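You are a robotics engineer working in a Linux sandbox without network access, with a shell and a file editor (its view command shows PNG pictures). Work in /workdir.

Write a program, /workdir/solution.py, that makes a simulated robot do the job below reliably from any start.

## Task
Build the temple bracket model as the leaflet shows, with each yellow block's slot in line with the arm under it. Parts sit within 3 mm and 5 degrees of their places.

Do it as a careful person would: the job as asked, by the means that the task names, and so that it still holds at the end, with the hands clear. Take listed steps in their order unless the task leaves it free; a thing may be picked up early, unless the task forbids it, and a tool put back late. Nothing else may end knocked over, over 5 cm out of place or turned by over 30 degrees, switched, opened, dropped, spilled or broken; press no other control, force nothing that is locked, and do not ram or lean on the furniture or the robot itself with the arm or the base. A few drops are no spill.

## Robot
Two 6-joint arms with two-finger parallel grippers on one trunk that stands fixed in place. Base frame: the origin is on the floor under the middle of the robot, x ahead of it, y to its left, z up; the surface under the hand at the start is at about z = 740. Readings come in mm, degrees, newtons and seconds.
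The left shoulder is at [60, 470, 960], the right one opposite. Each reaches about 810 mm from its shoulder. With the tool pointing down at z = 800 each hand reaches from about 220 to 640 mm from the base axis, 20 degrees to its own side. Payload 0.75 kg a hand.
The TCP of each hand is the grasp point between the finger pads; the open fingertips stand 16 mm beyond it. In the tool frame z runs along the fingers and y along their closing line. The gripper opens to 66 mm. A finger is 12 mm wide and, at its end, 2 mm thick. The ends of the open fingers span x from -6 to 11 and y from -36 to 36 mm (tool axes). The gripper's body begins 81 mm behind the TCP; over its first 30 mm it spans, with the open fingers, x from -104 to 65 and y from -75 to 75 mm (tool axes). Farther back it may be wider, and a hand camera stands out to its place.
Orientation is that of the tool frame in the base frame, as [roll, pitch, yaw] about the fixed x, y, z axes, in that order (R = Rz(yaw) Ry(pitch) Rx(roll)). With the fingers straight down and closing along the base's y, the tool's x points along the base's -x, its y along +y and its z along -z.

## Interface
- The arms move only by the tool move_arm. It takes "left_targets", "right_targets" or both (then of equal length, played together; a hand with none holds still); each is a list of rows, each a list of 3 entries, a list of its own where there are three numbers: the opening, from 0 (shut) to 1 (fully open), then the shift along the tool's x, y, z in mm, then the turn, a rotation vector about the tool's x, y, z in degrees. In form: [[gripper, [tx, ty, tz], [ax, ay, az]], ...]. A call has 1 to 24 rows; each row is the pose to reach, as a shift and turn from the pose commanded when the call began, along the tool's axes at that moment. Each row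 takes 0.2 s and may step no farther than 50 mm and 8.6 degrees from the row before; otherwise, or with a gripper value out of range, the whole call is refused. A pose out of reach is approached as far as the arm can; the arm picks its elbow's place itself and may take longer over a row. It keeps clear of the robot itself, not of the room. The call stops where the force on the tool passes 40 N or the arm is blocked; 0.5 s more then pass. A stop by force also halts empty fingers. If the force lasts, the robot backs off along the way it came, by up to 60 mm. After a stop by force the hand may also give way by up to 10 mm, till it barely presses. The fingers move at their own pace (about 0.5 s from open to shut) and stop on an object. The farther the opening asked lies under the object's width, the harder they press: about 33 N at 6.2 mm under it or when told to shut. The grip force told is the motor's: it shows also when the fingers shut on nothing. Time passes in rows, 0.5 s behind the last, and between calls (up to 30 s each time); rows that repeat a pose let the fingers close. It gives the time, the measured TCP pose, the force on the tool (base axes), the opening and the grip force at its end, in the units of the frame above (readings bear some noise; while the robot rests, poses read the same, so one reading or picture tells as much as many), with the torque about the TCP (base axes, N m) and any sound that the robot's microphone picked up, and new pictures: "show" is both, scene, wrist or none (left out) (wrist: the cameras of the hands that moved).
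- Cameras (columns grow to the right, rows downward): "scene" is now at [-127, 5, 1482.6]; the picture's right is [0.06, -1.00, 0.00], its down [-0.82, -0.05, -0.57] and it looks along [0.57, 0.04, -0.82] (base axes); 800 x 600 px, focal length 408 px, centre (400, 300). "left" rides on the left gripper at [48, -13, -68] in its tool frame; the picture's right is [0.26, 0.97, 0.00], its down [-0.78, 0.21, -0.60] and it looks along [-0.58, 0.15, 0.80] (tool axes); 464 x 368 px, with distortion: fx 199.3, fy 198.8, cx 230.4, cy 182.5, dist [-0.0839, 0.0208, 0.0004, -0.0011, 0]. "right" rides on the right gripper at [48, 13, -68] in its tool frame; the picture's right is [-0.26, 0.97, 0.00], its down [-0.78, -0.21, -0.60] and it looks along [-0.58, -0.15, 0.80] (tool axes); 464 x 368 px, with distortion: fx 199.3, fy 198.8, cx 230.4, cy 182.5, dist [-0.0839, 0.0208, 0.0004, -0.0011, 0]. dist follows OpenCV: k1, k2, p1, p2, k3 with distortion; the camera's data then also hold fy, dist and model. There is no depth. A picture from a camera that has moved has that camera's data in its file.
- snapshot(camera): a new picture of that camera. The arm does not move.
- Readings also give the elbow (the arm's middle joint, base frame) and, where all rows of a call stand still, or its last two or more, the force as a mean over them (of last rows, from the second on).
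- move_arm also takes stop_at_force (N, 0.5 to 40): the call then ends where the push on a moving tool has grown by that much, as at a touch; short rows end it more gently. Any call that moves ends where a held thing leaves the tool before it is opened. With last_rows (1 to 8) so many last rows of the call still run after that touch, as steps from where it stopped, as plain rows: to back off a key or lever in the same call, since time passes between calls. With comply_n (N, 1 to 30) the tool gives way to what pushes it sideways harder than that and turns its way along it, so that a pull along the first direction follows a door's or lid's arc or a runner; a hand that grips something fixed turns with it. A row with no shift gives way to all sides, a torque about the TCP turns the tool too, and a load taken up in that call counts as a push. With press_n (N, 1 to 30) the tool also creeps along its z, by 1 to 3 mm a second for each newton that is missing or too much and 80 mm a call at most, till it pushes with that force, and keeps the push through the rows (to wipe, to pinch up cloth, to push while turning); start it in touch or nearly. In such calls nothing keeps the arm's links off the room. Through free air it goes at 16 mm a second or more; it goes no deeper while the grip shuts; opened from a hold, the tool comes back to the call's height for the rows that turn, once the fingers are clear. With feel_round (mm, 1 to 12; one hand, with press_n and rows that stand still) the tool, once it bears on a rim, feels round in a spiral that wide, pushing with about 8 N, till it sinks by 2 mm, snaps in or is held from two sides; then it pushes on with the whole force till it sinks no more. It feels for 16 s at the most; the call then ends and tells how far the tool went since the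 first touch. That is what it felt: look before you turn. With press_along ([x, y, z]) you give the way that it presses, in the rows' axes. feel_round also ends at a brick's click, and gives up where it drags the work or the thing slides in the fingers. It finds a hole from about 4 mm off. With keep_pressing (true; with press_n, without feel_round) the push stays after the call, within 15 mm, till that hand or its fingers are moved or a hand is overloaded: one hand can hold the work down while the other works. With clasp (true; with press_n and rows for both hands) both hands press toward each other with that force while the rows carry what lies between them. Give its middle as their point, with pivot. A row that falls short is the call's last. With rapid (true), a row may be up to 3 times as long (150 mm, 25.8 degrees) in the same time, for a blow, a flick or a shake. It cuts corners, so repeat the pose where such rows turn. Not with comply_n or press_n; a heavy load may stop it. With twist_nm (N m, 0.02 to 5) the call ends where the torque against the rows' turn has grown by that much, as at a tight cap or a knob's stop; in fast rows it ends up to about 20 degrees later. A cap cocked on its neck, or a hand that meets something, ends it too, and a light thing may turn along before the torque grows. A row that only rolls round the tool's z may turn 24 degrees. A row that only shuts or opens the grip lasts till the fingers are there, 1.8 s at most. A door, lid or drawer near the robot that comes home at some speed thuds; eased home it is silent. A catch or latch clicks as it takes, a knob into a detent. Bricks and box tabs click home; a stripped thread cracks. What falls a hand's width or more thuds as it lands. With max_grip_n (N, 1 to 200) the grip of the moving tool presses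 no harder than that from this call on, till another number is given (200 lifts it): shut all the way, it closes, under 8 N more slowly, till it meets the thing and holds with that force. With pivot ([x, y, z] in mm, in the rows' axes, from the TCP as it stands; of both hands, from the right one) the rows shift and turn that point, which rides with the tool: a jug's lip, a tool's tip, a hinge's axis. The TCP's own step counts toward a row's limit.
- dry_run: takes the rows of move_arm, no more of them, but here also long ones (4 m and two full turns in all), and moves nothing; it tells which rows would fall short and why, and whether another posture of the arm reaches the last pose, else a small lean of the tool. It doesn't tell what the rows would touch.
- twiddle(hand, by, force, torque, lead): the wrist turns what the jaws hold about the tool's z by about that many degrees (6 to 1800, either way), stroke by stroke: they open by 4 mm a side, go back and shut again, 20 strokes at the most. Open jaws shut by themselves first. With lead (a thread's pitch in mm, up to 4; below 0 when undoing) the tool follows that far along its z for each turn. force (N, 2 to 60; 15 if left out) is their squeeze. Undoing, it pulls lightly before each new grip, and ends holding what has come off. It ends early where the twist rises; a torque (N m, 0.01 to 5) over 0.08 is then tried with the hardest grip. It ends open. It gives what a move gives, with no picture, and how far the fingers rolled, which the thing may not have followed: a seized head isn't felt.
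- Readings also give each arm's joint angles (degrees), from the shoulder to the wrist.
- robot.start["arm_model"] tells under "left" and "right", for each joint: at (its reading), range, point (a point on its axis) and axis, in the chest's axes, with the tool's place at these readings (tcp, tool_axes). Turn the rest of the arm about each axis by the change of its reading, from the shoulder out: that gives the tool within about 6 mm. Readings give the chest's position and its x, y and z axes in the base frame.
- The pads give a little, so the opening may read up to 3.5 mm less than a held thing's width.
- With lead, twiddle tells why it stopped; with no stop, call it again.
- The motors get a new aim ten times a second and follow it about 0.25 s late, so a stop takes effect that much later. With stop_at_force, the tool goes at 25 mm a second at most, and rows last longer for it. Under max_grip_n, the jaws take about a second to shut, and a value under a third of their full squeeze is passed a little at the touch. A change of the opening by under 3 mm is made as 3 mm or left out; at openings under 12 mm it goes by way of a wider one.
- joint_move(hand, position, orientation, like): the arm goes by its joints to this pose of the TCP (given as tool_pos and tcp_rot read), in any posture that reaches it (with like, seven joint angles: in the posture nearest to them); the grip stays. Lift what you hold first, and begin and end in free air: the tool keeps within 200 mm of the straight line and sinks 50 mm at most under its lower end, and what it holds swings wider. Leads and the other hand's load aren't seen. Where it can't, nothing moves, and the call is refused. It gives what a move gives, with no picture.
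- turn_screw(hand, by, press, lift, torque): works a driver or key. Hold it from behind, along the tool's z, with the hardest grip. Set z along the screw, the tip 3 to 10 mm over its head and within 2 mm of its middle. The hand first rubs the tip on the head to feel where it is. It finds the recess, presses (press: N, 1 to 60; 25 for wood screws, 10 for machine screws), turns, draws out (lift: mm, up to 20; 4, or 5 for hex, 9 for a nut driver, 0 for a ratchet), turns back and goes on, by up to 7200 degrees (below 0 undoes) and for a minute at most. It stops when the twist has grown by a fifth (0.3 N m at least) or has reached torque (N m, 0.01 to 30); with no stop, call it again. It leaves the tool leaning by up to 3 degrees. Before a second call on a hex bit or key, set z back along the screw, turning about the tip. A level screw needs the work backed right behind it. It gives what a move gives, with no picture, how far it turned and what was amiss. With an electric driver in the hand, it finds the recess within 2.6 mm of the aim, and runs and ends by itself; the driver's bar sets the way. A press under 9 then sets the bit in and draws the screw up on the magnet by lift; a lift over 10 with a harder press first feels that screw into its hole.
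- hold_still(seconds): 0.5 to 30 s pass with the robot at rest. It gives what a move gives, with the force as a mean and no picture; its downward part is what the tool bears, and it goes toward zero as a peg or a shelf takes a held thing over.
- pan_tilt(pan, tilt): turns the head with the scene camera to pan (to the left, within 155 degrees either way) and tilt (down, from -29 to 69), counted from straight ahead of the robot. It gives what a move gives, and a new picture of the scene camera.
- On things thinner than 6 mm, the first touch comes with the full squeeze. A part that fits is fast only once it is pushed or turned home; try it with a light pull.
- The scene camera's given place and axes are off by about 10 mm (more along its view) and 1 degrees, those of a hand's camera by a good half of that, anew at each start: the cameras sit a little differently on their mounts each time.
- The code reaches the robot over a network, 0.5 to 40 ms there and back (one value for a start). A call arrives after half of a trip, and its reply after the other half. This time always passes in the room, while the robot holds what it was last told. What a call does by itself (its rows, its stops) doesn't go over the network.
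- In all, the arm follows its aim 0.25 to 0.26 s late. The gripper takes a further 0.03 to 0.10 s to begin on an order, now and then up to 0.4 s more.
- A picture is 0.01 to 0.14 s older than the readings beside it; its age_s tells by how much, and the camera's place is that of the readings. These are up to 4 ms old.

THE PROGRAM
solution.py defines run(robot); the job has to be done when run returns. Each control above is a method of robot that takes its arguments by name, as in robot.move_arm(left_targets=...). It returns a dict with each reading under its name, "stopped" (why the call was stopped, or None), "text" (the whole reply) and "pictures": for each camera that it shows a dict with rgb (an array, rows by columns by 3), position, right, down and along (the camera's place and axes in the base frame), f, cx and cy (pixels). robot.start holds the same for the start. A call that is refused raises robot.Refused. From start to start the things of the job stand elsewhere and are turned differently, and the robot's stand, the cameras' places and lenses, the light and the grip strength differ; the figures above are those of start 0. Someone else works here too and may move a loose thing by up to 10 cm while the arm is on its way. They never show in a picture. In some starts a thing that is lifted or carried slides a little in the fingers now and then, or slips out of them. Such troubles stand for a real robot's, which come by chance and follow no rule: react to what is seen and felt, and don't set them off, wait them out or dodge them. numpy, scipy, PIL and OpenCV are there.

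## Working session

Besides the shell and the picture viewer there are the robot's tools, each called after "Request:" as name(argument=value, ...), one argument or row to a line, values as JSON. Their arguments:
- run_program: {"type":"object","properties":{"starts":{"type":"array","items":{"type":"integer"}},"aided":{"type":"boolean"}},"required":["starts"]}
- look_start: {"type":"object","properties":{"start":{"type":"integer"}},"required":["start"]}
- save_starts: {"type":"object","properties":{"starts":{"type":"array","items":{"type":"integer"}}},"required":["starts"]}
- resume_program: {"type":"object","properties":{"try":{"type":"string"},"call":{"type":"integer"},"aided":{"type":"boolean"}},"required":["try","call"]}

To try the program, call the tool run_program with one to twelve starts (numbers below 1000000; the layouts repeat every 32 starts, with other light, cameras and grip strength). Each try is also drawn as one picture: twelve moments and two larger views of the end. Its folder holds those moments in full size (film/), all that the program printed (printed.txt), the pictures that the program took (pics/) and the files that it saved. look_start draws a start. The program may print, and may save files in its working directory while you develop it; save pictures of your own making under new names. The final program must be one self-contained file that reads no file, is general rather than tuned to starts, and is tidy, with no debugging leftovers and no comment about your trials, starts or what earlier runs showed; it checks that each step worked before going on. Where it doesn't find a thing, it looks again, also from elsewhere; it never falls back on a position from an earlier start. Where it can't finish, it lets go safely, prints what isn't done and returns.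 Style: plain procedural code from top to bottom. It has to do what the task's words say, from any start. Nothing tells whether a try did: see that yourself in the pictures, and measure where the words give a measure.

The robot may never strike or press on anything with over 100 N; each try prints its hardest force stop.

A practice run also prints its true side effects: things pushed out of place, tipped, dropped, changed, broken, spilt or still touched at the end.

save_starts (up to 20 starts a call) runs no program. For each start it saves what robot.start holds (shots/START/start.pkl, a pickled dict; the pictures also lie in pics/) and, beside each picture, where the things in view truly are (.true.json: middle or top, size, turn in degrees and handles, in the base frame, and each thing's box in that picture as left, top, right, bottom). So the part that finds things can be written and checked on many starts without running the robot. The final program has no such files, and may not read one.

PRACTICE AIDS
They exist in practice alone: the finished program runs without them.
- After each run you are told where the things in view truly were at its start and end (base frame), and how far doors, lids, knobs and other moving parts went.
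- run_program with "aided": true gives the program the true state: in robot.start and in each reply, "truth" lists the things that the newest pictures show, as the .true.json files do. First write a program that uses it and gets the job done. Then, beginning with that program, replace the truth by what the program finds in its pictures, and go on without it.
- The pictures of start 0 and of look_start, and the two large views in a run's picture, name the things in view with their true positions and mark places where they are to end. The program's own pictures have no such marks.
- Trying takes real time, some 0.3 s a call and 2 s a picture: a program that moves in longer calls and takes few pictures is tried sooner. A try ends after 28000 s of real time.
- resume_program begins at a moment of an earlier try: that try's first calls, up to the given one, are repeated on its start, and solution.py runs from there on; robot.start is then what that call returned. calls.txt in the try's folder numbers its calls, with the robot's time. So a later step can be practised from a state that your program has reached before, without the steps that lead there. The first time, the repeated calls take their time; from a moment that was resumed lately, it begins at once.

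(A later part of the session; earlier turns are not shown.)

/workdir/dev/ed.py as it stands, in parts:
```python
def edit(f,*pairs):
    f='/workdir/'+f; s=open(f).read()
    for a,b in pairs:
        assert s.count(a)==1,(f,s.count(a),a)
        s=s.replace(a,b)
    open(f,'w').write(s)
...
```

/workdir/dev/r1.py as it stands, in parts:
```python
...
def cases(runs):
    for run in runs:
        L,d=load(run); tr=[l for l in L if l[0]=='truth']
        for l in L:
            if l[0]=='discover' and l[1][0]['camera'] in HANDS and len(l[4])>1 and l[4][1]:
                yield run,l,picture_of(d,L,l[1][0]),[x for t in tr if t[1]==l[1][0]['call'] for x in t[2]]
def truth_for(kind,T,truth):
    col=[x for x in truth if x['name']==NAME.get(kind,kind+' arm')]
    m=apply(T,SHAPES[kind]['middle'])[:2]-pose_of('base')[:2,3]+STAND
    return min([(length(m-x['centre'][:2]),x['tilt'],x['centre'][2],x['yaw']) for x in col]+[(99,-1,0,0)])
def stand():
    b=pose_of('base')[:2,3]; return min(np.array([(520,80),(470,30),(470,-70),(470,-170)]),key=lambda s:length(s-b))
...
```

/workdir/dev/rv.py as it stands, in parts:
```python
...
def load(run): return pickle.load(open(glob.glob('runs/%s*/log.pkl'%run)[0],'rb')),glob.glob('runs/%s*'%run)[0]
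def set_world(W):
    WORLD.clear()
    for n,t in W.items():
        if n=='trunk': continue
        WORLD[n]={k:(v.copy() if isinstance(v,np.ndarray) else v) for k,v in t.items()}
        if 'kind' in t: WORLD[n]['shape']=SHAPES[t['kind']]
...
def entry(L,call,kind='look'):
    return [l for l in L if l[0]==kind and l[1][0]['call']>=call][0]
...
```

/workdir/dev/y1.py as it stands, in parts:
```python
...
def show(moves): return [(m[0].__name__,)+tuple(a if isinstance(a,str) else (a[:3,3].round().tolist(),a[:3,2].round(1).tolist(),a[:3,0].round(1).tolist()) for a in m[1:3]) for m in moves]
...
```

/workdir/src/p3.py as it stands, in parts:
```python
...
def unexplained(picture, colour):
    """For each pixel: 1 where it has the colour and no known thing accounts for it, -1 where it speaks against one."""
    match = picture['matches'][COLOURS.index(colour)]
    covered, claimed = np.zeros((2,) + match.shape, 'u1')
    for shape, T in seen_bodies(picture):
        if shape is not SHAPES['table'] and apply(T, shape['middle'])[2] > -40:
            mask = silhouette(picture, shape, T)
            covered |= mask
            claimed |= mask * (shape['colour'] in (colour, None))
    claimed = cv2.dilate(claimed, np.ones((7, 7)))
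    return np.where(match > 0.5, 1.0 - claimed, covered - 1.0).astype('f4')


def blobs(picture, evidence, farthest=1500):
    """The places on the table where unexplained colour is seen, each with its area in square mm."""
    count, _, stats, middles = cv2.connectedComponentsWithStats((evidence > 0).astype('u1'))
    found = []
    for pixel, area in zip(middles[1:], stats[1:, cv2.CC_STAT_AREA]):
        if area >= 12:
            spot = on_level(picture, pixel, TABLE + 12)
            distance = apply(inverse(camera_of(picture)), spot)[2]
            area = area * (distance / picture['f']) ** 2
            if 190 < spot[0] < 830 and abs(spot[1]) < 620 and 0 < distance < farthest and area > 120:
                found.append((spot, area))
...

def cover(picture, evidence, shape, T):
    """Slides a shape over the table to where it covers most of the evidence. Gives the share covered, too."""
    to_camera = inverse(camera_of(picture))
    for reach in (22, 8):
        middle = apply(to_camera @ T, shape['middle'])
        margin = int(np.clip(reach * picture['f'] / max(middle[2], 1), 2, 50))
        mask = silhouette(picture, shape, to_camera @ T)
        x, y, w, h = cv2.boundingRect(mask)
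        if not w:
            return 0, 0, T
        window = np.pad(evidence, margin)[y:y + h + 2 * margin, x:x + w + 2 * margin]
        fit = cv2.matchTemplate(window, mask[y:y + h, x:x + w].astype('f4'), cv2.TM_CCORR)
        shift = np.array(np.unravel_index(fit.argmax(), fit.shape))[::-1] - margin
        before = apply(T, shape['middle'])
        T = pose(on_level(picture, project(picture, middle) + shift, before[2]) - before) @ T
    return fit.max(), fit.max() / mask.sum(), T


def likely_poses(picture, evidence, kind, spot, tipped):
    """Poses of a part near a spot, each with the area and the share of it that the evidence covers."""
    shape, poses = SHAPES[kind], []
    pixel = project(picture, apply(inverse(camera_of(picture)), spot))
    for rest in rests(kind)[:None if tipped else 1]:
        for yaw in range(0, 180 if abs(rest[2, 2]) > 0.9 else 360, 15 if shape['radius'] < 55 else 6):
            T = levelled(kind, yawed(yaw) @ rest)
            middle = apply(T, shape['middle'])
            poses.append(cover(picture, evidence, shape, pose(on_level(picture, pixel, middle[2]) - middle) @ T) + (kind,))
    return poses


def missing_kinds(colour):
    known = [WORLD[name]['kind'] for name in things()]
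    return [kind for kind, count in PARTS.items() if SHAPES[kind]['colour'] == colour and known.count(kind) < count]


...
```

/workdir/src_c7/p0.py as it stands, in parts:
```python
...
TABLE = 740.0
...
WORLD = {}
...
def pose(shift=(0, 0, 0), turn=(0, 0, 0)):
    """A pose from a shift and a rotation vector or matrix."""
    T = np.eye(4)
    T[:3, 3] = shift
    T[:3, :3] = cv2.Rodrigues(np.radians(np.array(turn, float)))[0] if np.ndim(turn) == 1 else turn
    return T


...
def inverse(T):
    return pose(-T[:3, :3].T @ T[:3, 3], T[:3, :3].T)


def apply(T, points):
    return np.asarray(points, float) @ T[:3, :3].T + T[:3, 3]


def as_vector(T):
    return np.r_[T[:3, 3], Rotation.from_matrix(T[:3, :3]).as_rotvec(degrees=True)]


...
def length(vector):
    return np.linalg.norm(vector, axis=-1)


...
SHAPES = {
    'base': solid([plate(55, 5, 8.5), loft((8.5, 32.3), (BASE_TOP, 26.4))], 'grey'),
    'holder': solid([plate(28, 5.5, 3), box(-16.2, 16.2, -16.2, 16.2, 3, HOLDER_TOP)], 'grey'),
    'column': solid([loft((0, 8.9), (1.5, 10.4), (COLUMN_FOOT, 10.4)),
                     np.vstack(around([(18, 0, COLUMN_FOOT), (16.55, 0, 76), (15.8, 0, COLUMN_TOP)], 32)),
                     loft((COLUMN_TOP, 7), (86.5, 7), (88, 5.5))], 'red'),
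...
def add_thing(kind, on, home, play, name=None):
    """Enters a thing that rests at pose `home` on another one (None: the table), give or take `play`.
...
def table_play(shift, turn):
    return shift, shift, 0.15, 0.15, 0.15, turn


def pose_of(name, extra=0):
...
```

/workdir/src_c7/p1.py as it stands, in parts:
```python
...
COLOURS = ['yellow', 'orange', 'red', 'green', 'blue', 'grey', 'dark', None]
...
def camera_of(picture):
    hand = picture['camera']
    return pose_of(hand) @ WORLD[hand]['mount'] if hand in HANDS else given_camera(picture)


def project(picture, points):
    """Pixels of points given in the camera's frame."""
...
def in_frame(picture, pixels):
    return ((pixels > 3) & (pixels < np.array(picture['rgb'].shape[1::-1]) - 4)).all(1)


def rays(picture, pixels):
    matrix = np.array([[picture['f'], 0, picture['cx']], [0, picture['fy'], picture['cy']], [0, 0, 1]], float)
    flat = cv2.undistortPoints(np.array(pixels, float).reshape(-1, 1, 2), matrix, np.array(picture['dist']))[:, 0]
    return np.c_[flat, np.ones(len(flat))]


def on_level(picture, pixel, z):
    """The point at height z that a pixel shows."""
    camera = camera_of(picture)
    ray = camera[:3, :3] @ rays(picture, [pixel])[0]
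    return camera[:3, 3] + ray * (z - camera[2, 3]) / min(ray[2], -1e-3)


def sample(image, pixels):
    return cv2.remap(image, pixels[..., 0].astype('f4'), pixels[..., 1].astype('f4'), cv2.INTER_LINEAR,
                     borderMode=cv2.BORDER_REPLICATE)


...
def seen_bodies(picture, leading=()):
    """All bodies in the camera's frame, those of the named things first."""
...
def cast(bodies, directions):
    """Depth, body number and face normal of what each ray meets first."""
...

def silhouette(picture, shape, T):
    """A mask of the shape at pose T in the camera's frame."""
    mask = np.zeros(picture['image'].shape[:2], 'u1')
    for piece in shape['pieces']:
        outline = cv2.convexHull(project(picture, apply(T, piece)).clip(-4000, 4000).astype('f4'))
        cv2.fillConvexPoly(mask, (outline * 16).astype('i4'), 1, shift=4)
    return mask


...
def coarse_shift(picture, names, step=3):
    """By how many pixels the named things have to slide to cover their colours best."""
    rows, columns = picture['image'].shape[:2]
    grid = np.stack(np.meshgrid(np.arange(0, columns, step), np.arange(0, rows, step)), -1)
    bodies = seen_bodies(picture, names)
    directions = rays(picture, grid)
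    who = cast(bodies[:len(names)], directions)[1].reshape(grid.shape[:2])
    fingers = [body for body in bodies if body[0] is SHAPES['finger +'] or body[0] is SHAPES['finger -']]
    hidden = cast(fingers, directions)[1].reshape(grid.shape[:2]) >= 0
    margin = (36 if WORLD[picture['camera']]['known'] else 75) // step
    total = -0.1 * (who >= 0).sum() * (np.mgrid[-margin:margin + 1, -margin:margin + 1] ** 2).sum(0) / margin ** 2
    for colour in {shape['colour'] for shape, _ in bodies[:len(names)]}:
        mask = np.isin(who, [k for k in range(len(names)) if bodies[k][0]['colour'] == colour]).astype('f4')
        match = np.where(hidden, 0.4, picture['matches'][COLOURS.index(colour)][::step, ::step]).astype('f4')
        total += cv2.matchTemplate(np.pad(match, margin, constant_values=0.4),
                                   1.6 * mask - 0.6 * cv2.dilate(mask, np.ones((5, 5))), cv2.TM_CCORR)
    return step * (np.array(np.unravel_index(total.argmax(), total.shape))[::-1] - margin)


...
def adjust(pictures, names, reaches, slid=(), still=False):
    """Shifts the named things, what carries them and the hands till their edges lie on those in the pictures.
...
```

View /workdir/pics/a.png

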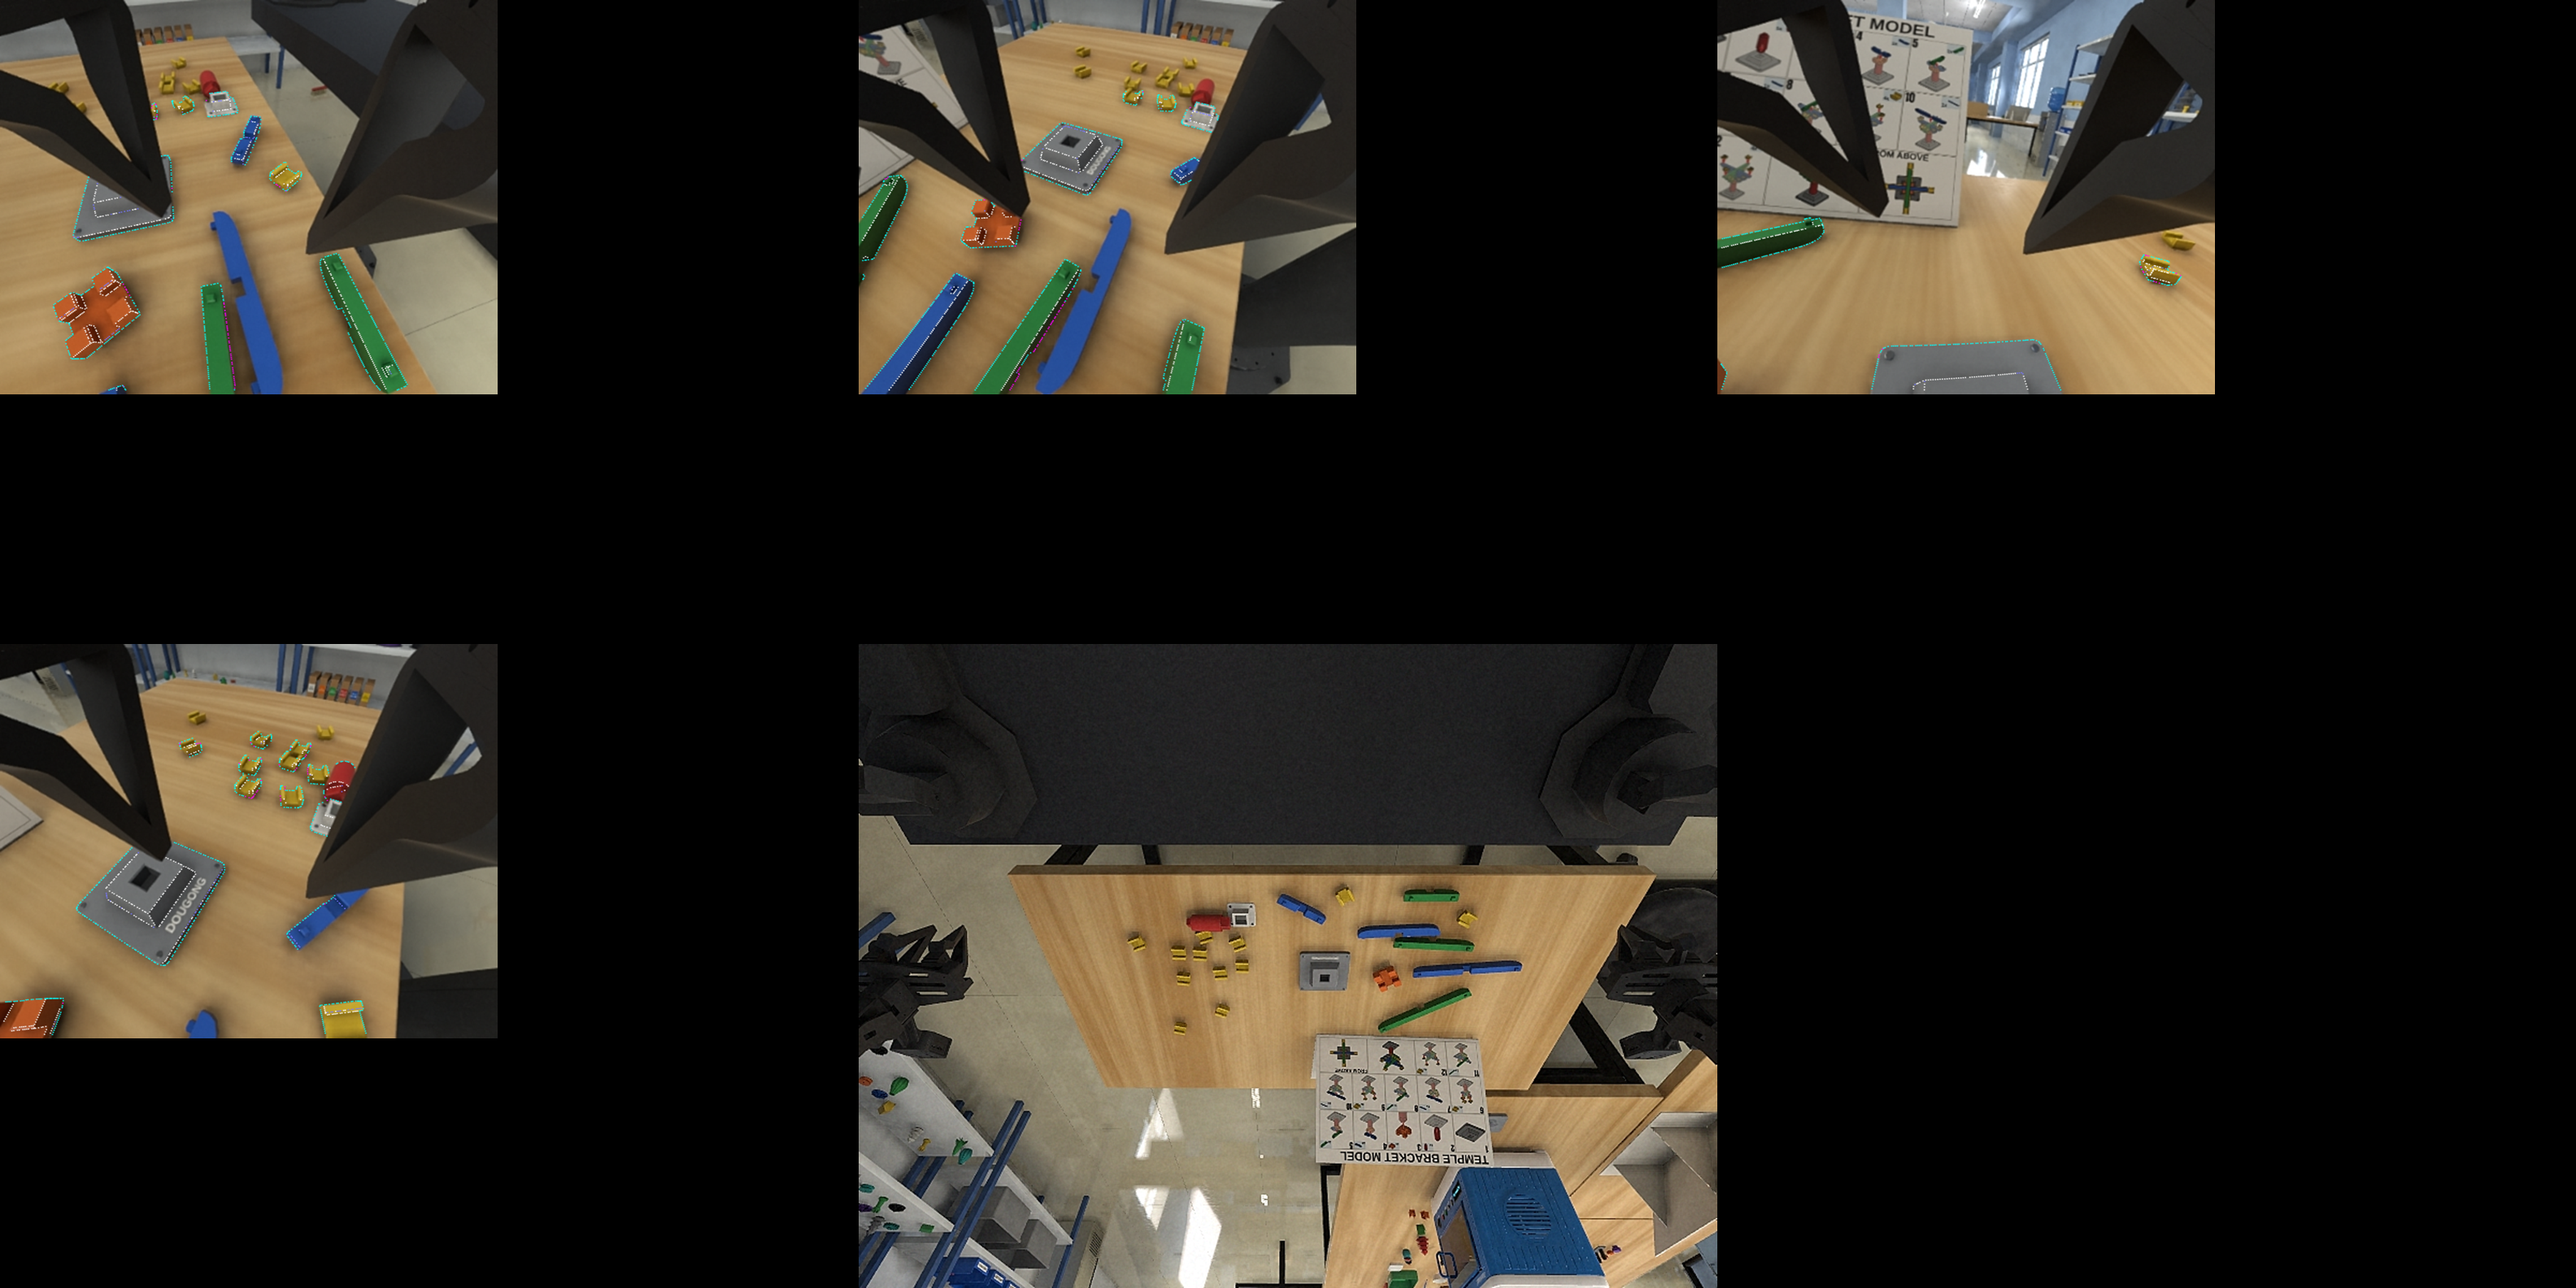

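```bash
cd /workdir && cat > e_tmp.py <<'EOF'
from dev.ed import *
f='src/p1.py'
edit(f,(cut(f,'def on_level(','def sample('),'''def on_level(picture, pixels, z):
    """The points at height z that pixels show."""
    camera = camera_of(picture)
    directions = rays(picture, pixels) @ camera[:3, :3].T
    return camera[:3, 3] + directions * (z - camera[2, 3]) / np.minimum(directions[:, 2:], -1e-3)


'''),
('''def silhouette(picture, shape, T):''','''def render(picture, bodies, step):
    """For every `step`th pixel, the number of the body that it shows, or -1."""
    rows, columns = picture['image'].shape[:2]
    grid = np.stack(np.meshgrid(np.arange(0, columns, step), np.arange(0, rows, step)), -1)
    return cast(bodies, rays(picture, grid))[1].reshape(grid.shape[:2])


def silhouette(picture, shape, T):'''),
(cut(f,"    rows, columns = picture['image'].shape[:2]\n    grid","    margin = (36"),'''    bodies = seen_bodies(picture, names)
    who = render(picture, bodies[:len(names)], step)
    fingers = [body for body in bodies if body[0] is SHAPES['finger +'] or body[0] is SHAPES['finger -']]
    hidden = render(picture, fingers, step) >= 0
'''))
f='src/p3.py'
edit(f,(cut(f,"    match = picture['matches'][COLOURS.index(colour)]\n    covered","def cover("),'''    match = picture['matches'][COLOURS.index(colour)]
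    bodies = [body for body in seen_bodies(picture) if body[0] is not SHAPES['table']]
    who = cv2.resize(render(picture, bodies, 2), match.shape[::-1], interpolation=cv2.INTER_NEAREST)
    claimed = np.array([shape['colour'] in (colour, None) for shape, _ in bodies] + [False], 'u1')[who]
    return np.where(match > 0.5, 1.0 - cv2.dilate(claimed, np.ones((7, 7))), (who >= 0) - 1.0).astype('f4')


def blobs(picture, evidence, farthest=1500):
    """The places on the table where unexplained colour is seen, each with its area in square mm."""
    count, labels, stats, _ = cv2.connectedComponentsWithStats((evidence > 0).astype('u1'))
    found = []
    for label in np.nonzero(stats[1:, cv2.CC_STAT_AREA] >= 12)[0] + 1:
        points = on_level(picture, np.argwhere(labels == label)[:, ::-1], TABLE + 12)
        distances = apply(inverse(camera_of(picture)), points)[:, 2]
        spot, area = np.average(points, 0, distances ** 3), ((distances / picture['f']) ** 2).sum()
        if 190 < spot[0] < 830 and abs(spot[1]) < 620 and 0 < distances.mean() < farthest and area > 120:
            found.append((spot, area))
    return sorted(found, key=lambda entry: -entry[1])


'''),
("for reach in (22, 8):","for reach in (22, 14, 6):"),
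("on_level(picture, project(picture, middle) + shift, before[2]) - before","on_level(picture, project(picture, middle) + shift, before[2])[0] - before"),
("pose(on_level(picture, pixel, middle[2]) - middle)","pose(on_level(picture, pixel, middle[2])[0] - middle)"))
EOF
python3 e_tmp.py; grep -n "on_level" src/*.py | cut -c1-120; cat > dev/r2.py <<'EOF'
# candidates of recognise with their features
from r1 import *
import r1
ROWS=[]
def region(picture,evidence,shape,T):
    m=silhouette(picture,shape,inverse(camera_of(picture))@T)>0
    near=cv2.dilate(m.astype('u1'),np.ones((25,25)))>0
    return evidence[m].sum()/max(1,(evidence[near]>0).sum())
def candidates(picture,colour):
    evidence=unexplained(picture,colour); out=[]
    for spot,_ in blobs(picture,evidence,300)[:1]:
        poses=[e for kind in missing_kinds(colour) for e in likely_poses(picture,evidence,kind,spot,True)]
        tried=[]
        for _,covered,T,kind in sorted(poses,key=first,reverse=True):
            alike=[U for other,U in tried if other==kind and length(U[2,:3]-T[2,:3])<0.1]
            if covered>0.3 and len(alike)<6 and all(length(as_vector(inverse(T)@U)[3:])>20 for U in alike):
                tried.append((kind,T)); row=[]
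                for play in (table_play(8,15),(8,8,6,10,10,15)):
                    name=add_thing(kind,None,T,play); r=adjust([picture],[name],(5,3,3,2),still=True)[0][name]; T=pose_of(name); del WORLD[name]
                    pixels=project(picture,apply(inverse(camera_of(picture))@T,SHAPES[kind]['skin']))
                    row.append(dict(kind=kind,T=T,frame=in_frame(picture,pixels).mean(),region=region(picture,evidence,SHAPES[kind],T),**r))
                out.append(row)
    return out
if __name__=='__main__':
    for run,l,p,truth in cases(sys.argv[1:]):
        set_world(l[2]); r1.STAND=stand(); C=candidates(p,l[4][0][0])
        for row in C:
            for c in row:
                e,tilt,z,yaw=truth_for(c['kind'],c['T'],truth); mt=np.degrees(np.arccos(c['T'][2,2].clip(-1,1)))
                c.update(err=e,tilt=mt,ttilt=tilt,tz=z,z=apply(c['T'],SHAPES[c['kind']]['middle'])[2],tyaw=yaw)
        if C: ROWS.append((run,p['call'],C))
    pickle.dump(ROWS,open('/tmp/r2.pkl','wb')); print(len(ROWS))
EOF
python3 dev/r2.py 028_start0 028_start1 028_start2 028_start3 028_start50; cat > dev/r3.py <<'EOF'
import pickle,numpy as np
R=pickle.load(open('/tmp/r2.pkl','rb'))
f=lambda c:'%3.0f e%.0f sh%.2f su%3.0f rg%.2f'%(c['tilt'],c['err'],c['share'],c['support'],c['region'])
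for run,call,C in R:
    lv=sorted((r[0] for r in C),key=lambda c:-c['share']*c['region']); b=lv[0]
    o=next((c for c in lv if abs(c['tilt']-b['tilt'])>8),b); fr=max((r[1] for r in C),key=lambda c:c['share']*c['region'])
    print(run[9:],call,b['kind'][:8],'T%d/%d'%(b['ttilt'],b['tz']),'f%.2f'%b['frame'],'|',f(b),'|',f(o),'| free',f(fr),'z%.0f'%fr['z'])
EOF
python3 dev/r3.py
```

```text
src/p1.py:41:def on_level(picture, pixels, z):
src/p3.py:35:        points = on_level(picture, np.argwhere(labels == label)[:, ::-1], TABLE + 12)
src/p3.py:57:        T = pose(on_level(picture, project(picture, middle) + shift, before[2])[0] - before) @ T
src/p3.py:69:            poses.append(cover(picture, evidence, shape, pose(on_level(picture, pixel, middle[2])[0] - midd
122
0 59 column T92/757 f1.00 |  91 e4 sh0.92 su 74 rg0.95 |   0 e15 sh0.07 su  4 rg0.55 | free  89 e4 sh0.99 su 71 rg0.97 z754
0 114 capital T0/754 f1.00 |   0 e2 sh1.00 su 61 rg0.97 | 180 e1 sh0.59 su 27 rg0.90 | free   0 e2 sh1.00 su 71 rg0.98 z756
0 156 short bl T0/753 f1.00 |   0 e4 sh1.00 su125 rg0.96 | 180 e4 sh0.91 su102 rg0.93 | free   0 e4 sh1.00 su123 rg0.97 z752
0 195 short gr T90/748 f1.00 |  90 e1 sh1.00 su 97 rg0.94 |   0 e3 sh0.72 su 40 rg0.75 | free  90 e1 sh1.00 su 92 rg0.95 z748
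0 304 block T0/749 f1.00 |   0 e1 sh0.98 su 27 rg0.94 | 180 e0 sh0.85 su 23 rg0.91 | free   0 e1 sh0.97 su 25 rg0.94 z750
0 372 block T-1/0 f1.00 |   0 e99 sh0.98 su 26 rg0.96 |  62 e99 sh0.70 su 33 rg0.92 | free   1 e99 sh0.98 su 29 rg0.97 z749
0 380 block T-1/0 f1.00 |   0 e99 sh0.95 su 35 rg0.97 |  90 e99 sh0.94 su 31 rg0.66 | free   1 e99 sh0.95 su 35 rg0.97 z750
0 424 middle b T90/748 f0.89 |  90 e0 sh1.00 su163 rg0.97 | 180 e3 sh0.29 su 40 rg0.78 | free  92 e1 sh0.98 su160 rg0.96 z749
0 429 middle b T90/748 f0.97 |  90 e1 sh0.87 su102 rg0.94 | 180 e6 sh0.55 su 70 rg0.83 | free  89 e0 sh1.00 su120 rg0.95 z748
0 448 middle b T90/748 f1.00 |  90 e1 sh0.95 su151 rg0.90 |   0 e3 sh0.82 su106 rg0.87 | free  90 e1 sh0.95 su159 rg0.90 z749
0 530 long gre T90/748 f0.91 |  90 e1 sh0.98 su206 rg0.96 |   0 e5 sh0.56 su 92 rg0.91 | free  90 e1 sh0.99 su206 rg0.96 z749
0 538 long gre T90/748 f0.91 |  90 e1 sh0.97 su199 rg0.96 |   0 e4 sh0.56 su 90 rg0.91 | free  90 e1 sh0.98 su201 rg0.95 z749
0 546 long gre T90/748 f0.91 |  90 e1 sh0.99 su204 rg0.96 |   0 e5 sh0.56 su 91 rg0.91 | free  90 e1 sh0.99 su205 rg0.96 z749
0 602 long gre T180/753 f0.77 | 180 e2 sh0.99 su210 rg0.88 |   0 e4 sh0.89 su190 rg0.88 | free 179 e2 sh1.00 su208 rg0.88 z753
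0 616 long gre T180/753 f0.77 | 180 e2 sh0.98 su199 rg0.88 |   0 e5 sh0.87 su184 rg0.89 | free 180 e2 sh0.99 su200 rg0.88 z753
1 51 column T105/764 f1.00 |  91 e3 sh0.90 su 50 rg0.94 |   0 e25 sh0.19 su  5 rg0.69 | free  96 e4 sh0.91 su 42 rg0.93 z757
1 62 column T105/764 f1.00 |  91 e3 sh0.89 su 46 rg0.94 |   0 e26 sh0.16 su  4 rg0.71 | free  95 e3 sh0.92 su 34 rg0.93 z756
1 74 column T105/764 f1.00 |  91 e2 sh0.89 su 45 rg0.94 |   0 e25 sh0.16 su  4 rg0.69 | free  99 e4 sh0.89 su 55 rg0.95 z756
1 85 column T105/764 f1.00 |  91 e3 sh0.89 su 31 rg0.93 |   0 e26 sh0.11 su  4 rg0.71 | free  95 e3 sh0.87 su 32 rg0.93 z755
1 96 column T105/764 f1.00 |  91 e2 sh0.89 su 43 rg0.93 |   0 e27 sh0.16 su  4 rg0.71 | free  96 e2 sh0.88 su 37 rg0.93 z758
1 121 capital T0/754 f1.00 |   0 e2 sh0.79 su 40 rg0.92 | 180 e4 sh0.44 su 12 rg0.81 | free   0 e2 sh0.79 su 40 rg0.92 z754
1 123 column T105/764 f1.00 |  91 e2 sh0.75 su 34 rg0.94 |   0 e25 sh0.14 su  4 rg0.68 | free  94 e3 sh0.86 su 40 rg0.95 z757
1 169 short bl T90/748 f1.00 |  90 e2 sh0.85 su 85 rg0.95 |   0 e1 sh0.52 su 45 rg0.78 | free  88 e2 sh0.97 su 75 rg0.95 z749
1 231 short gr T0/753 f1.00 |   0 e1 sh1.00 su 56 rg0.95 | 180 e1 sh0.74 su 44 rg0.90 | free 172 e2 sh0.99 su105 rg0.96 z754
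1 237 short gr T0/753 f1.00 |   0 e1 sh1.00 su 62 rg0.95 | 180 e2 sh0.75 su 46 rg0.89 | free   1 e1 sh1.00 su 62 rg0.96 z753
1 241 short gr T0/753 f0.13 |   0 e1 sh0.91 su 35 rg0.92 |  90 e6 sh0.77 su 20 rg0.85 | free   0 e0 sh0.91 su 23 rg0.91 z753
1 256 short gr T0/753 f1.00 |   0 e1 sh0.99 su 85 rg0.86 | 180 e2 sh0.47 su 42 rg0.79 | free   0 e1 sh0.99 su 85 rg0.87 z753
1 304 block T0/749 f1.00 |   0 e1 sh0.98 su 36 rg0.94 |  62 e1 sh0.55 su 31 rg0.87 | free   2 e1 sh0.98 su 35 rg0.93 z750
1 350 block T0/749 f1.00 |   0 e1 sh0.95 su 59 rg0.91 | 180 e2 sh0.87 su 40 rg0.92 | free 178 e1 sh0.96 su 44 rg0.93 z752
1 397 middle b T0/753 f0.78 |   0 e2 sh1.00 su 85 rg0.98 | 180 e5 sh0.89 su 66 rg0.95 | free   2 e4 sh0.99 su 84 rg0.97 z753
1 402 middle b T0/753 f0.95 |   0 e1 sh0.92 su 95 rg0.96 | 180 e3 sh0.76 su 76 rg0.90 | free   1 e1 sh1.00 su 90 rg0.93 z754
1 422 middle b T0/753 f1.00 |   0 e1 sh0.97 su148 rg0.88 | 180 e3 sh0.81 su122 rg0.84 | free   1 e0 sh0.98 su151 rg0.88 z754
1 464 long gre T0/753 f0.76 |   0 e1 sh0.97 su 88 rg0.95 | 180 e5 sh0.86 su 75 rg0.91 | free 176 e3 sh0.99 su151 rg0.97 z750
2 52 column T0/789 f1.00 |   0 e5 sh0.71 su 35 rg0.93 |  91 e11 sh0.48 su  7 rg0.68 | free   0 e3 sh1.00 su 43 rg0.97 z789
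2 58 column T0/789 f1.00 |   0 e4 sh0.92 su 23 rg0.96 |  91 e19 sh0.30 su  6 rg0.53 | free   1 e4 sh1.00 su 31 rg0.97 z787
2 72 column T0/789 f1.00 |   0 e12 sh0.89 su 69 rg0.95 |  91 e99 sh0.45 su 10 rg0.53 | free   0 e6 sh0.99 su 83 rg0.96 z788
2 82 column T0/789 f1.00 |   0 e6 sh0.80 su 18 rg0.92 |  91 e12 sh0.32 su  7 rg0.69 | free   0 e4 sh1.00 su 39 rg0.97 z788
2 92 column T0/789 f1.00 |   0 e5 sh0.79 su 20 rg0.93 |  91 e12 sh0.35 su 11 rg0.74 | free   0 e3 sh1.00 su 39 rg0.97 z788
2 98 column T0/789 f1.00 |   0 e4 sh0.66 su 43 rg0.95 |  91 e18 sh0.35 su  6 rg0.52 | free   1 e5 sh1.00 su 55 rg0.98 z788
2 112 column T0/789 f1.00 |   0 e12 sh0.95 su 50 rg0.95 |  91 e42 sh0.39 su 12 rg0.62 | free   0 e6 sh1.00 su 79 rg0.96 z788
2 120 column T0/789 f1.00 |   0 e6 sh0.77 su 15 rg0.91 |  91 e20 sh0.45 su  7 rg0.62 | free   0 e4 sh1.00 su 48 rg0.97 z789
2 126 column T0/789 f1.00 |   0 e4 sh0.81 su 21 rg0.94 |  91 e19 sh0.29 su  6 rg0.52 | free   0 e5 sh1.00 su 26 rg0.98 z787
2 140 column T0/789 f1.00 |   0 e12 sh0.86 su 54 rg0.95 |  91 e43 sh0.50 su 18 rg0.63 | free   0 e6 sh0.96 su 75 rg0.96 z788
2 147 column T0/789 f1.00 |   0 e7 sh0.86 su 14 rg0.91 |  91 e14 sh0.36 su 11 rg0.71 | free   0 e5 sh1.00 su 28 rg0.97 z788
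2 153 column T0/789 f1.00 |   0 e5 sh0.78 su 38 rg0.95 |  91 e7 sh0.22 su 12 rg0.58 | free   1 e5 sh1.00 su 60 rg0.98 z788
2 167 column T0/789 f1.00 |   0 e12 sh0.74 su 40 rg0.95 |  91 e99 sh0.51 su 11 rg0.56 | free   0 e6 sh0.99 su 50 rg0.96 z788
2 190 block T-1/0 f1.00 |   0 e99 sh0.98 su 30 rg0.94 | 180 e99 sh0.91 su 27 rg0.90 | free   1 e99 sh0.96 su 30 rg0.94 z749
2 192 capital T-1/0 f1.00 | 180 e99 sh1.00 su 81 rg0.93 |   0 e99 sh0.58 su 45 rg0.84 | free 180 e99 sh0.98 su 86 rg0.94 z755
2 194 column T-1/0 f1.00 |   0 e99 sh0.84 su 23 rg0.92 |  91 e99 sh0.33 su 11 rg0.72 | free   0 e99 sh1.00 su 33 rg0.97 z788
2 200 column T-1/0 f1.00 |   0 e99 sh0.67 su 26 rg0.92 |  91 e99 sh0.31 su  8 rg0.51 | free   1 e99 sh1.00 su 42 rg0.97 z788
2 214 column T-1/0 f1.00 |   0 e99 sh0.70 su 32 rg0.95 |  91 e99 sh0.40 su 19 rg0.62 | free   0 e99 sh1.00 su 91 rg0.96 z788
2 280 short bl T0/753 f1.00 |   0 e1 sh1.00 su 54 rg0.96 | 180 e2 sh0.88 su 44 rg0.90 | free   1 e1 sh1.00 su 54 rg0.95 z753
2 325 short gr T90/748 f1.00 |  90 e1 sh0.96 su 64 rg0.94 | 180 e2 sh0.55 su 32 rg0.73 | free  89 e1 sh0.99 su 64 rg0.92 z748
2 330 short gr T90/748 f1.00 |  90 e1 sh1.00 su111 rg0.91 | 180 e1 sh0.54 su 55 rg0.79 | free  90 e1 sh1.00 su110 rg0.91 z748
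2 351 short gr T90/748 f1.00 |  90 e1 sh1.00 su120 rg0.91 | 180 e2 sh0.54 su 55 rg0.82 | free  90 e1 sh0.99 su114 rg0.91 z748
2 360 short gr T90/748 f1.00 |  90 e1 sh1.00 su 62 rg0.95 | 180 e2 sh0.46 su 20 rg0.77 | free  90 e1 sh1.00 su 64 rg0.93 z748
2 365 short gr T90/748 f1.00 |  90 e0 sh0.98 su112 rg0.91 | 180 e1 sh0.56 su 64 rg0.79 | free  90 e1 sh0.98 su114 rg0.91 z749
2 386 short gr T90/748 f1.00 |  90 e0 sh0.99 su113 rg0.90 | 180 e1 sh0.54 su 61 rg0.80 | free  90 e0 sh1.00 su108 rg0.90 z749
2 406 short gr T90/748 f1.00 |  90 e1 sh0.91 su 62 rg0.94 | 180 e2 sh0.51 su 28 rg0.77 | free  90 e1 sh1.00 su 65 rg0.94 z748
2 411 short gr T90/748 f1.00 |  90 e1 sh0.99 su114 rg0.91 | 180 e1 sh0.56 su 54 rg0.80 | free  90 e1 sh0.99 su114 rg0.91 z749
2 433 short gr T90/748 f1.00 |  90 e1 sh1.00 su119 rg0.91 | 180 e2 sh0.54 su 54 rg0.81 | free  90 e1 sh0.98 su119 rg0.91 z748
2 486 block T0/749 f1.00 |   0 e1 sh0.95 su 45 rg0.95 | 180 e3 sh0.65 su 37 rg0.90 | free   0 e2 sh0.97 su 46 rg0.95 z750
2 506 block T41/754 f1.00 |   0 e2 sh0.70 su 33 rg0.83 |  62 e3 sh0.75 su 29 rg0.72 | free  49 e1 sh0.83 su 65 rg0.94 z755
2 512 block T41/754 f1.00 |  62 e5 sh0.79 su 19 rg0.67 |  90 e2 sh0.65 su 14 rg0.77 | free  52 e1 sh0.79 su 46 rg0.90 z755
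2 519 block T41/754 f0.14 |  62 e2 sh0.90 su 14 rg0.90 |  90 e6 sh1.00 su 10 rg0.76 | free  60 e3 sh1.00 su 12 rg0.88 z753
2 526 block T41/754 f1.00 |  62 e1 sh0.67 su 23 rg0.76 | 180 e6 sh0.74 su 19 rg0.60 | free  60 e2 sh0.68 su 23 rg0.80 z753
2 569 block T-1/0 f1.00 | 180 e99 sh0.98 su 53 rg0.89 |  90 e99 sh0.65 su 17 rg0.73 | free 180 e99 sh0.98 su 53 rg0.88 z749
2 634 middle b T0/753 f1.00 |   0 e1 sh1.00 su 99 rg0.97 | 180 e2 sh0.92 su 79 rg0.96 | free   0 e1 sh1.00 su 98 rg0.97 z753
2 640 middle b T0/753 f1.00 |   0 e1 sh0.82 su100 rg0.93 | 180 e2 sh0.68 su 76 rg0.89 | free   1 e1 sh1.00 su100 rg0.91 z754
2 663 middle b T0/753 f1.00 |   0 e1 sh1.00 su174 rg0.87 | 180 e3 sh0.83 su147 rg0.82 | free   1 e0 sh1.00 su176 rg0.87 z754
2 713 long gre T0/753 f0.81 |   0 e1 sh0.95 su 88 rg0.94 | 180 e3 sh0.88 su 81 rg0.91 | free 176 e5 sh1.00 su163 rg0.98 z751
2 724 long gre T0/753 f0.81 |   0 e1 sh0.96 su 90 rg0.94 | 180 e5 sh0.85 su 75 rg0.90 | free 176 e5 sh1.00 su154 rg0.96 z749
2 734 long gre T0/753 f0.81 |   0 e1 sh0.92 su 89 rg0.94 | 180 e3 sh0.81 su 75 rg0.89 | free 175 e4 sh0.97 su150 rg0.97 z750
3 85 column T92/757 f1.00 |  91 e4 sh0.89 su 68 rg0.95 |   0 e12 sh0.05 su  5 rg0.43 | free  91 e4 sh0.98 su 79 rg0.96 z754
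3 153 capital T0/754 f1.00 |   0 e6 sh0.98 su134 rg0.96 | 180 e2 sh0.48 su 38 rg0.86 | free   1 e6 sh0.98 su134 rg0.97 z755
3 177 capital T0/754 f0.50 |   0 e7 sh0.99 su111 rg0.97 | 180 e1 sh0.51 su 40 rg0.89 | free   0 e7 sh0.99 su109 rg0.97 z754
3 182 capital T0/754 f1.00 |   0 e5 sh0.98 su 85 rg0.97 | 180 e6 sh0.67 su 39 rg0.90 | free   0 e5 sh0.98 su 88 rg0.98 z755
3 250 short bl T0/753 f1.00 |   0 e1 sh0.73 su 65 rg0.91 |  90 e2 sh0.62 su 41 rg0.68 | free   2 e1 sh0.96 su 53 rg0.91 z752
3 256 short bl T0/753 f1.00 |   0 e1 sh1.00 su106 rg0.97 | 180 e1 sh0.99 su103 rg0.93 | free   1 e1 sh1.00 su106 rg0.97 z754
3 260 short bl T0/753 f0.28 |   0 e1 sh0.98 su 66 rg0.93 | 180 e4 sh0.64 su 35 rg0.86 | free   0 e2 sh0.98 su 67 rg0.93 z754
3 265 short bl T0/753 f0.44 |   0 e1 sh0.99 su 55 rg0.86 | 180 e13 sh0.62 su 33 rg0.81 | free   1 e1 sh0.99 su 48 rg0.86 z753
3 270 short bl T0/753 f0.50 |   0 e0 sh0.96 su 74 rg0.84 | 180 e3 sh0.75 su 61 rg0.78 | free   0 e1 sh0.95 su 75 rg0.84 z754
3 276 short bl T0/753 f1.00 |   0 e1 sh0.68 su 62 rg0.90 |  90 e3 sh0.64 su 42 rg0.66 | free   1 e1 sh0.98 su 55 rg0.90 z753
3 290 short bl T0/753 f1.00 |   0 e1 sh1.00 su162 rg0.87 | 180 e5 sh0.64 su105 rg0.76 | free   1 e1 sh1.00 su164 rg0.86 z754
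3 332 short gr T0/753 f1.00 |   0 e2 sh1.00 su 86 rg0.96 | 180 e1 sh1.00 su 83 rg0.93 | free   1 e1 sh1.00 su 88 rg0.96 z753
3 337 short gr T0/753 f1.00 |   0 e2 sh0.94 su 78 rg0.90 | 180 e2 sh0.55 su 45 rg0.85 | free   1 e2 sh0.94 su 76 rg0.92 z754
3 357 short gr T0/753 f1.00 |   0 e2 sh0.93 su 98 rg0.88 | 180 e3 sh0.72 su 72 rg0.81 | free   1 e2 sh0.94 su 98 rg0.89 z753
3 425 block T0/749 f1.00 |   0 e1 sh0.95 su 63 rg0.91 | 180 e2 sh0.82 su 29 rg0.86 | free   1 e1 sh0.95 su 59 rg0.92 z749
3 472 block T0/749 f1.00 |   0 e1 sh1.00 su 26 rg0.98 | 180 e1 sh0.79 su 19 rg0.93 | free   2 e1 sh1.00 su 27 rg0.97 z748
3 484 block T0/749 f1.00 |   0 e1 sh0.97 su 26 rg0.96 |  62 e1 sh0.74 su 36 rg0.90 | free   1 e1 sh0.99 su 27 rg0.97 z748
3 497 block T0/749 f1.00 |   0 e1 sh0.98 su 26 rg0.95 | 180 e0 sh0.78 su 21 rg0.91 | free   1 e1 sh0.99 su 24 rg0.97 z750
3 539 middle b T0/753 f0.95 |   0 e1 sh1.00 su 85 rg0.96 | 180 e0 sh0.92 su 73 rg0.96 | free   1 e1 sh1.00 su 83 rg0.96 z752
3 544 middle b T0/753 f1.00 |   0 e1 sh0.81 su 97 rg0.93 | 180 e3 sh0.67 su 78 rg0.88 | free   2 e1 sh0.99 su 94 rg0.87 z755
3 564 middle b T0/753 f1.00 |   0 e1 sh1.00 su146 rg0.87 | 180 e3 sh0.80 su128 rg0.83 | free   2 e0 sh0.99 su152 rg0.86 z755
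3 609 long gre T0/753 f0.76 |   0 e2 sh1.00 su147 rg0.98 | 180 e1 sh1.00 su140 rg0.97 | free   2 e1 sh1.00 su147 rg0.99 z752
3 681 long gre T180/753 f1.00 | 180 e5 sh0.99 su203 rg0.95 |   0 e5 sh0.85 su181 rg0.94 | free 179 e5 sh0.99 su203 rg0.95 z752
50 71 column T87/774 f1.00 |  91 e5 sh0.80 su 31 rg0.85 |   0 e16 sh0.19 su  4 rg0.59 | free  83 e3 sh0.96 su 73 rg0.96 z770
50 82 column T87/774 f1.00 |  91 e5 sh0.71 su 28 rg0.85 |   0 e16 sh0.18 su  2 rg0.60 | free  84 e2 sh0.94 su 75 rg0.97 z771
50 90 column T87/774 f1.00 |  91 e6 sh0.78 su 31 rg0.85 |   0 e15 sh0.22 su  3 rg0.59 | free  80 e3 sh0.96 su 50 rg0.96 z770
50 101 column T87/774 f1.00 |  91 e5 sh0.70 su 29 rg0.85 |   0 e14 sh0.17 su  4 rg0.59 | free  85 e3 sh0.93 su 76 rg0.96 z771
50 110 column T87/774 f1.00 |  91 e5 sh0.73 su 31 rg0.85 |   0 e16 sh0.21 su  2 rg0.60 | free  83 e3 sh0.93 su 70 rg0.95 z770
50 116 column T87/774 f1.00 |  91 e10 sh0.59 su 22 rg0.82 |   0 e22 sh0.19 su 10 rg0.67 | free  81 e5 sh0.91 su 48 rg0.93 z770
50 139 column T87/774 f1.00 |  91 e4 sh0.63 su 27 rg0.84 |   0 e8 sh0.16 su  4 rg0.57 | free  83 e3 sh0.89 su 58 rg0.96 z771
50 156 column T87/774 f0.53 |  91 e18 sh1.00 su 20 rg0.95 |  91 e18 sh1.00 su 20 rg0.95 | free  90 e18 sh1.00 su 22 rg0.95 z759
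50 161 column T87/774 f1.00 |  91 e6 sh0.71 su 34 rg0.84 |   0 e2 sh0.18 su  4 rg0.63 | free  83 e1 sh0.87 su 82 rg0.96 z770
50 184 capital T0/754 f1.00 |   0 e3 sh1.00 su 69 rg0.97 | 180 e10 sh0.60 su 42 rg0.85 | free   1 e3 sh1.00 su 68 rg0.97 z754
50 186 column T105/764 f1.00 |  91 e1 sh0.84 su 34 rg0.96 |   0 e24 sh0.08 su  4 rg0.68 | free  94 e4 sh0.88 su 37 rg0.94 z756
50 233 short bl T90/748 f1.00 |  90 e6 sh1.00 su 88 rg0.96 | 180 e3 sh0.63 su 36 rg0.71 | free  91 e6 sh1.00 su114 rg0.96 z748
50 293 short gr T90/748 f1.00 |  90 e1 sh0.86 su 77 rg0.92 |   0 e2 sh0.57 su 43 rg0.80 | free  90 e1 sh0.89 su 64 rg0.93 z748
50 299 short gr T90/748 f1.00 |  90 e1 sh1.00 su 73 rg0.95 |   0 e1 sh0.89 su 41 rg0.78 | free  91 e1 sh1.00 su 74 rg0.94 z748
50 362 block T0/749 f1.00 | 180 e55 sh0.98 su 67 rg0.92 |   0 e54 sh0.95 su 48 rg0.89 | free 179 e55 sh0.98 su 67 rg0.92 z750
50 429 block T0/749 f1.00 |   0 e1 sh0.92 su 24 rg0.96 | 180 e2 sh0.75 su 17 rg0.91 | free   2 e2 sh0.97 su 25 rg0.94 z748
50 439 block T0/749 f1.00 |   0 e1 sh0.97 su 25 rg0.96 | 180 e3 sh0.77 su 19 rg0.92 | free   1 e1 sh0.98 su 23 rg0.96 z749
50 452 block T0/749 f1.00 |   0 e1 sh0.96 su 25 rg0.95 | 180 e2 sh0.76 su 17 rg0.92 | free   1 e1 sh0.99 su 23 rg0.95 z749
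50 463 block T0/749 f1.00 |   0 e1 sh0.97 su 25 rg0.95 | 180 e2 sh0.86 su 19 rg0.91 | free   1 e1 sh0.97 su 23 rg0.94 z750
50 473 block T0/749 f1.00 |   0 e1 sh0.97 su 25 rg0.95 | 180 e2 sh0.71 su 18 rg0.90 | free   0 e1 sh0.97 su 23 rg0.94 z749
50 547 block T0/749 f1.00 |   0 e1 sh1.00 su 48 rg0.96 | 180 e2 sh0.84 su 42 rg0.93 | free   0 e2 sh1.00 su 45 rg0.97 z750
50 549 middle b T0/753 f0.95 |   0 e1 sh1.00 su166 rg0.98 | 180 e2 sh0.98 su152 rg0.97 | free   1 e1 sh1.00 su164 rg0.98 z755
50 554 block T0/749 f1.00 |   0 e1 sh0.91 su 25 rg0.95 | 180 e1 sh0.75 su 20 rg0.88 | free   1 e1 sh0.89 su 26 rg0.95 z750
50 556 middle b T0/753 f1.00 |   0 e1 sh0.81 su144 rg0.92 | 180 e3 sh0.67 su116 rg0.86 | free 176 e3 sh0.84 su 79 rg0.92 z757
50 562 middle b T0/753 f0.66 |   0 e1 sh1.00 su120 rg0.93 |  90 e5 sh0.99 su 86 rg0.94 | free   1 e1 sh1.00 su 63 rg0.94 z752
50 631 long gre T90/748 f1.00 |  90 e1 sh0.98 su243 rg0.93 |   0 e3 sh0.51 su 92 rg0.82 | free  91 e1 sh0.98 su207 rg0.94 z748
```

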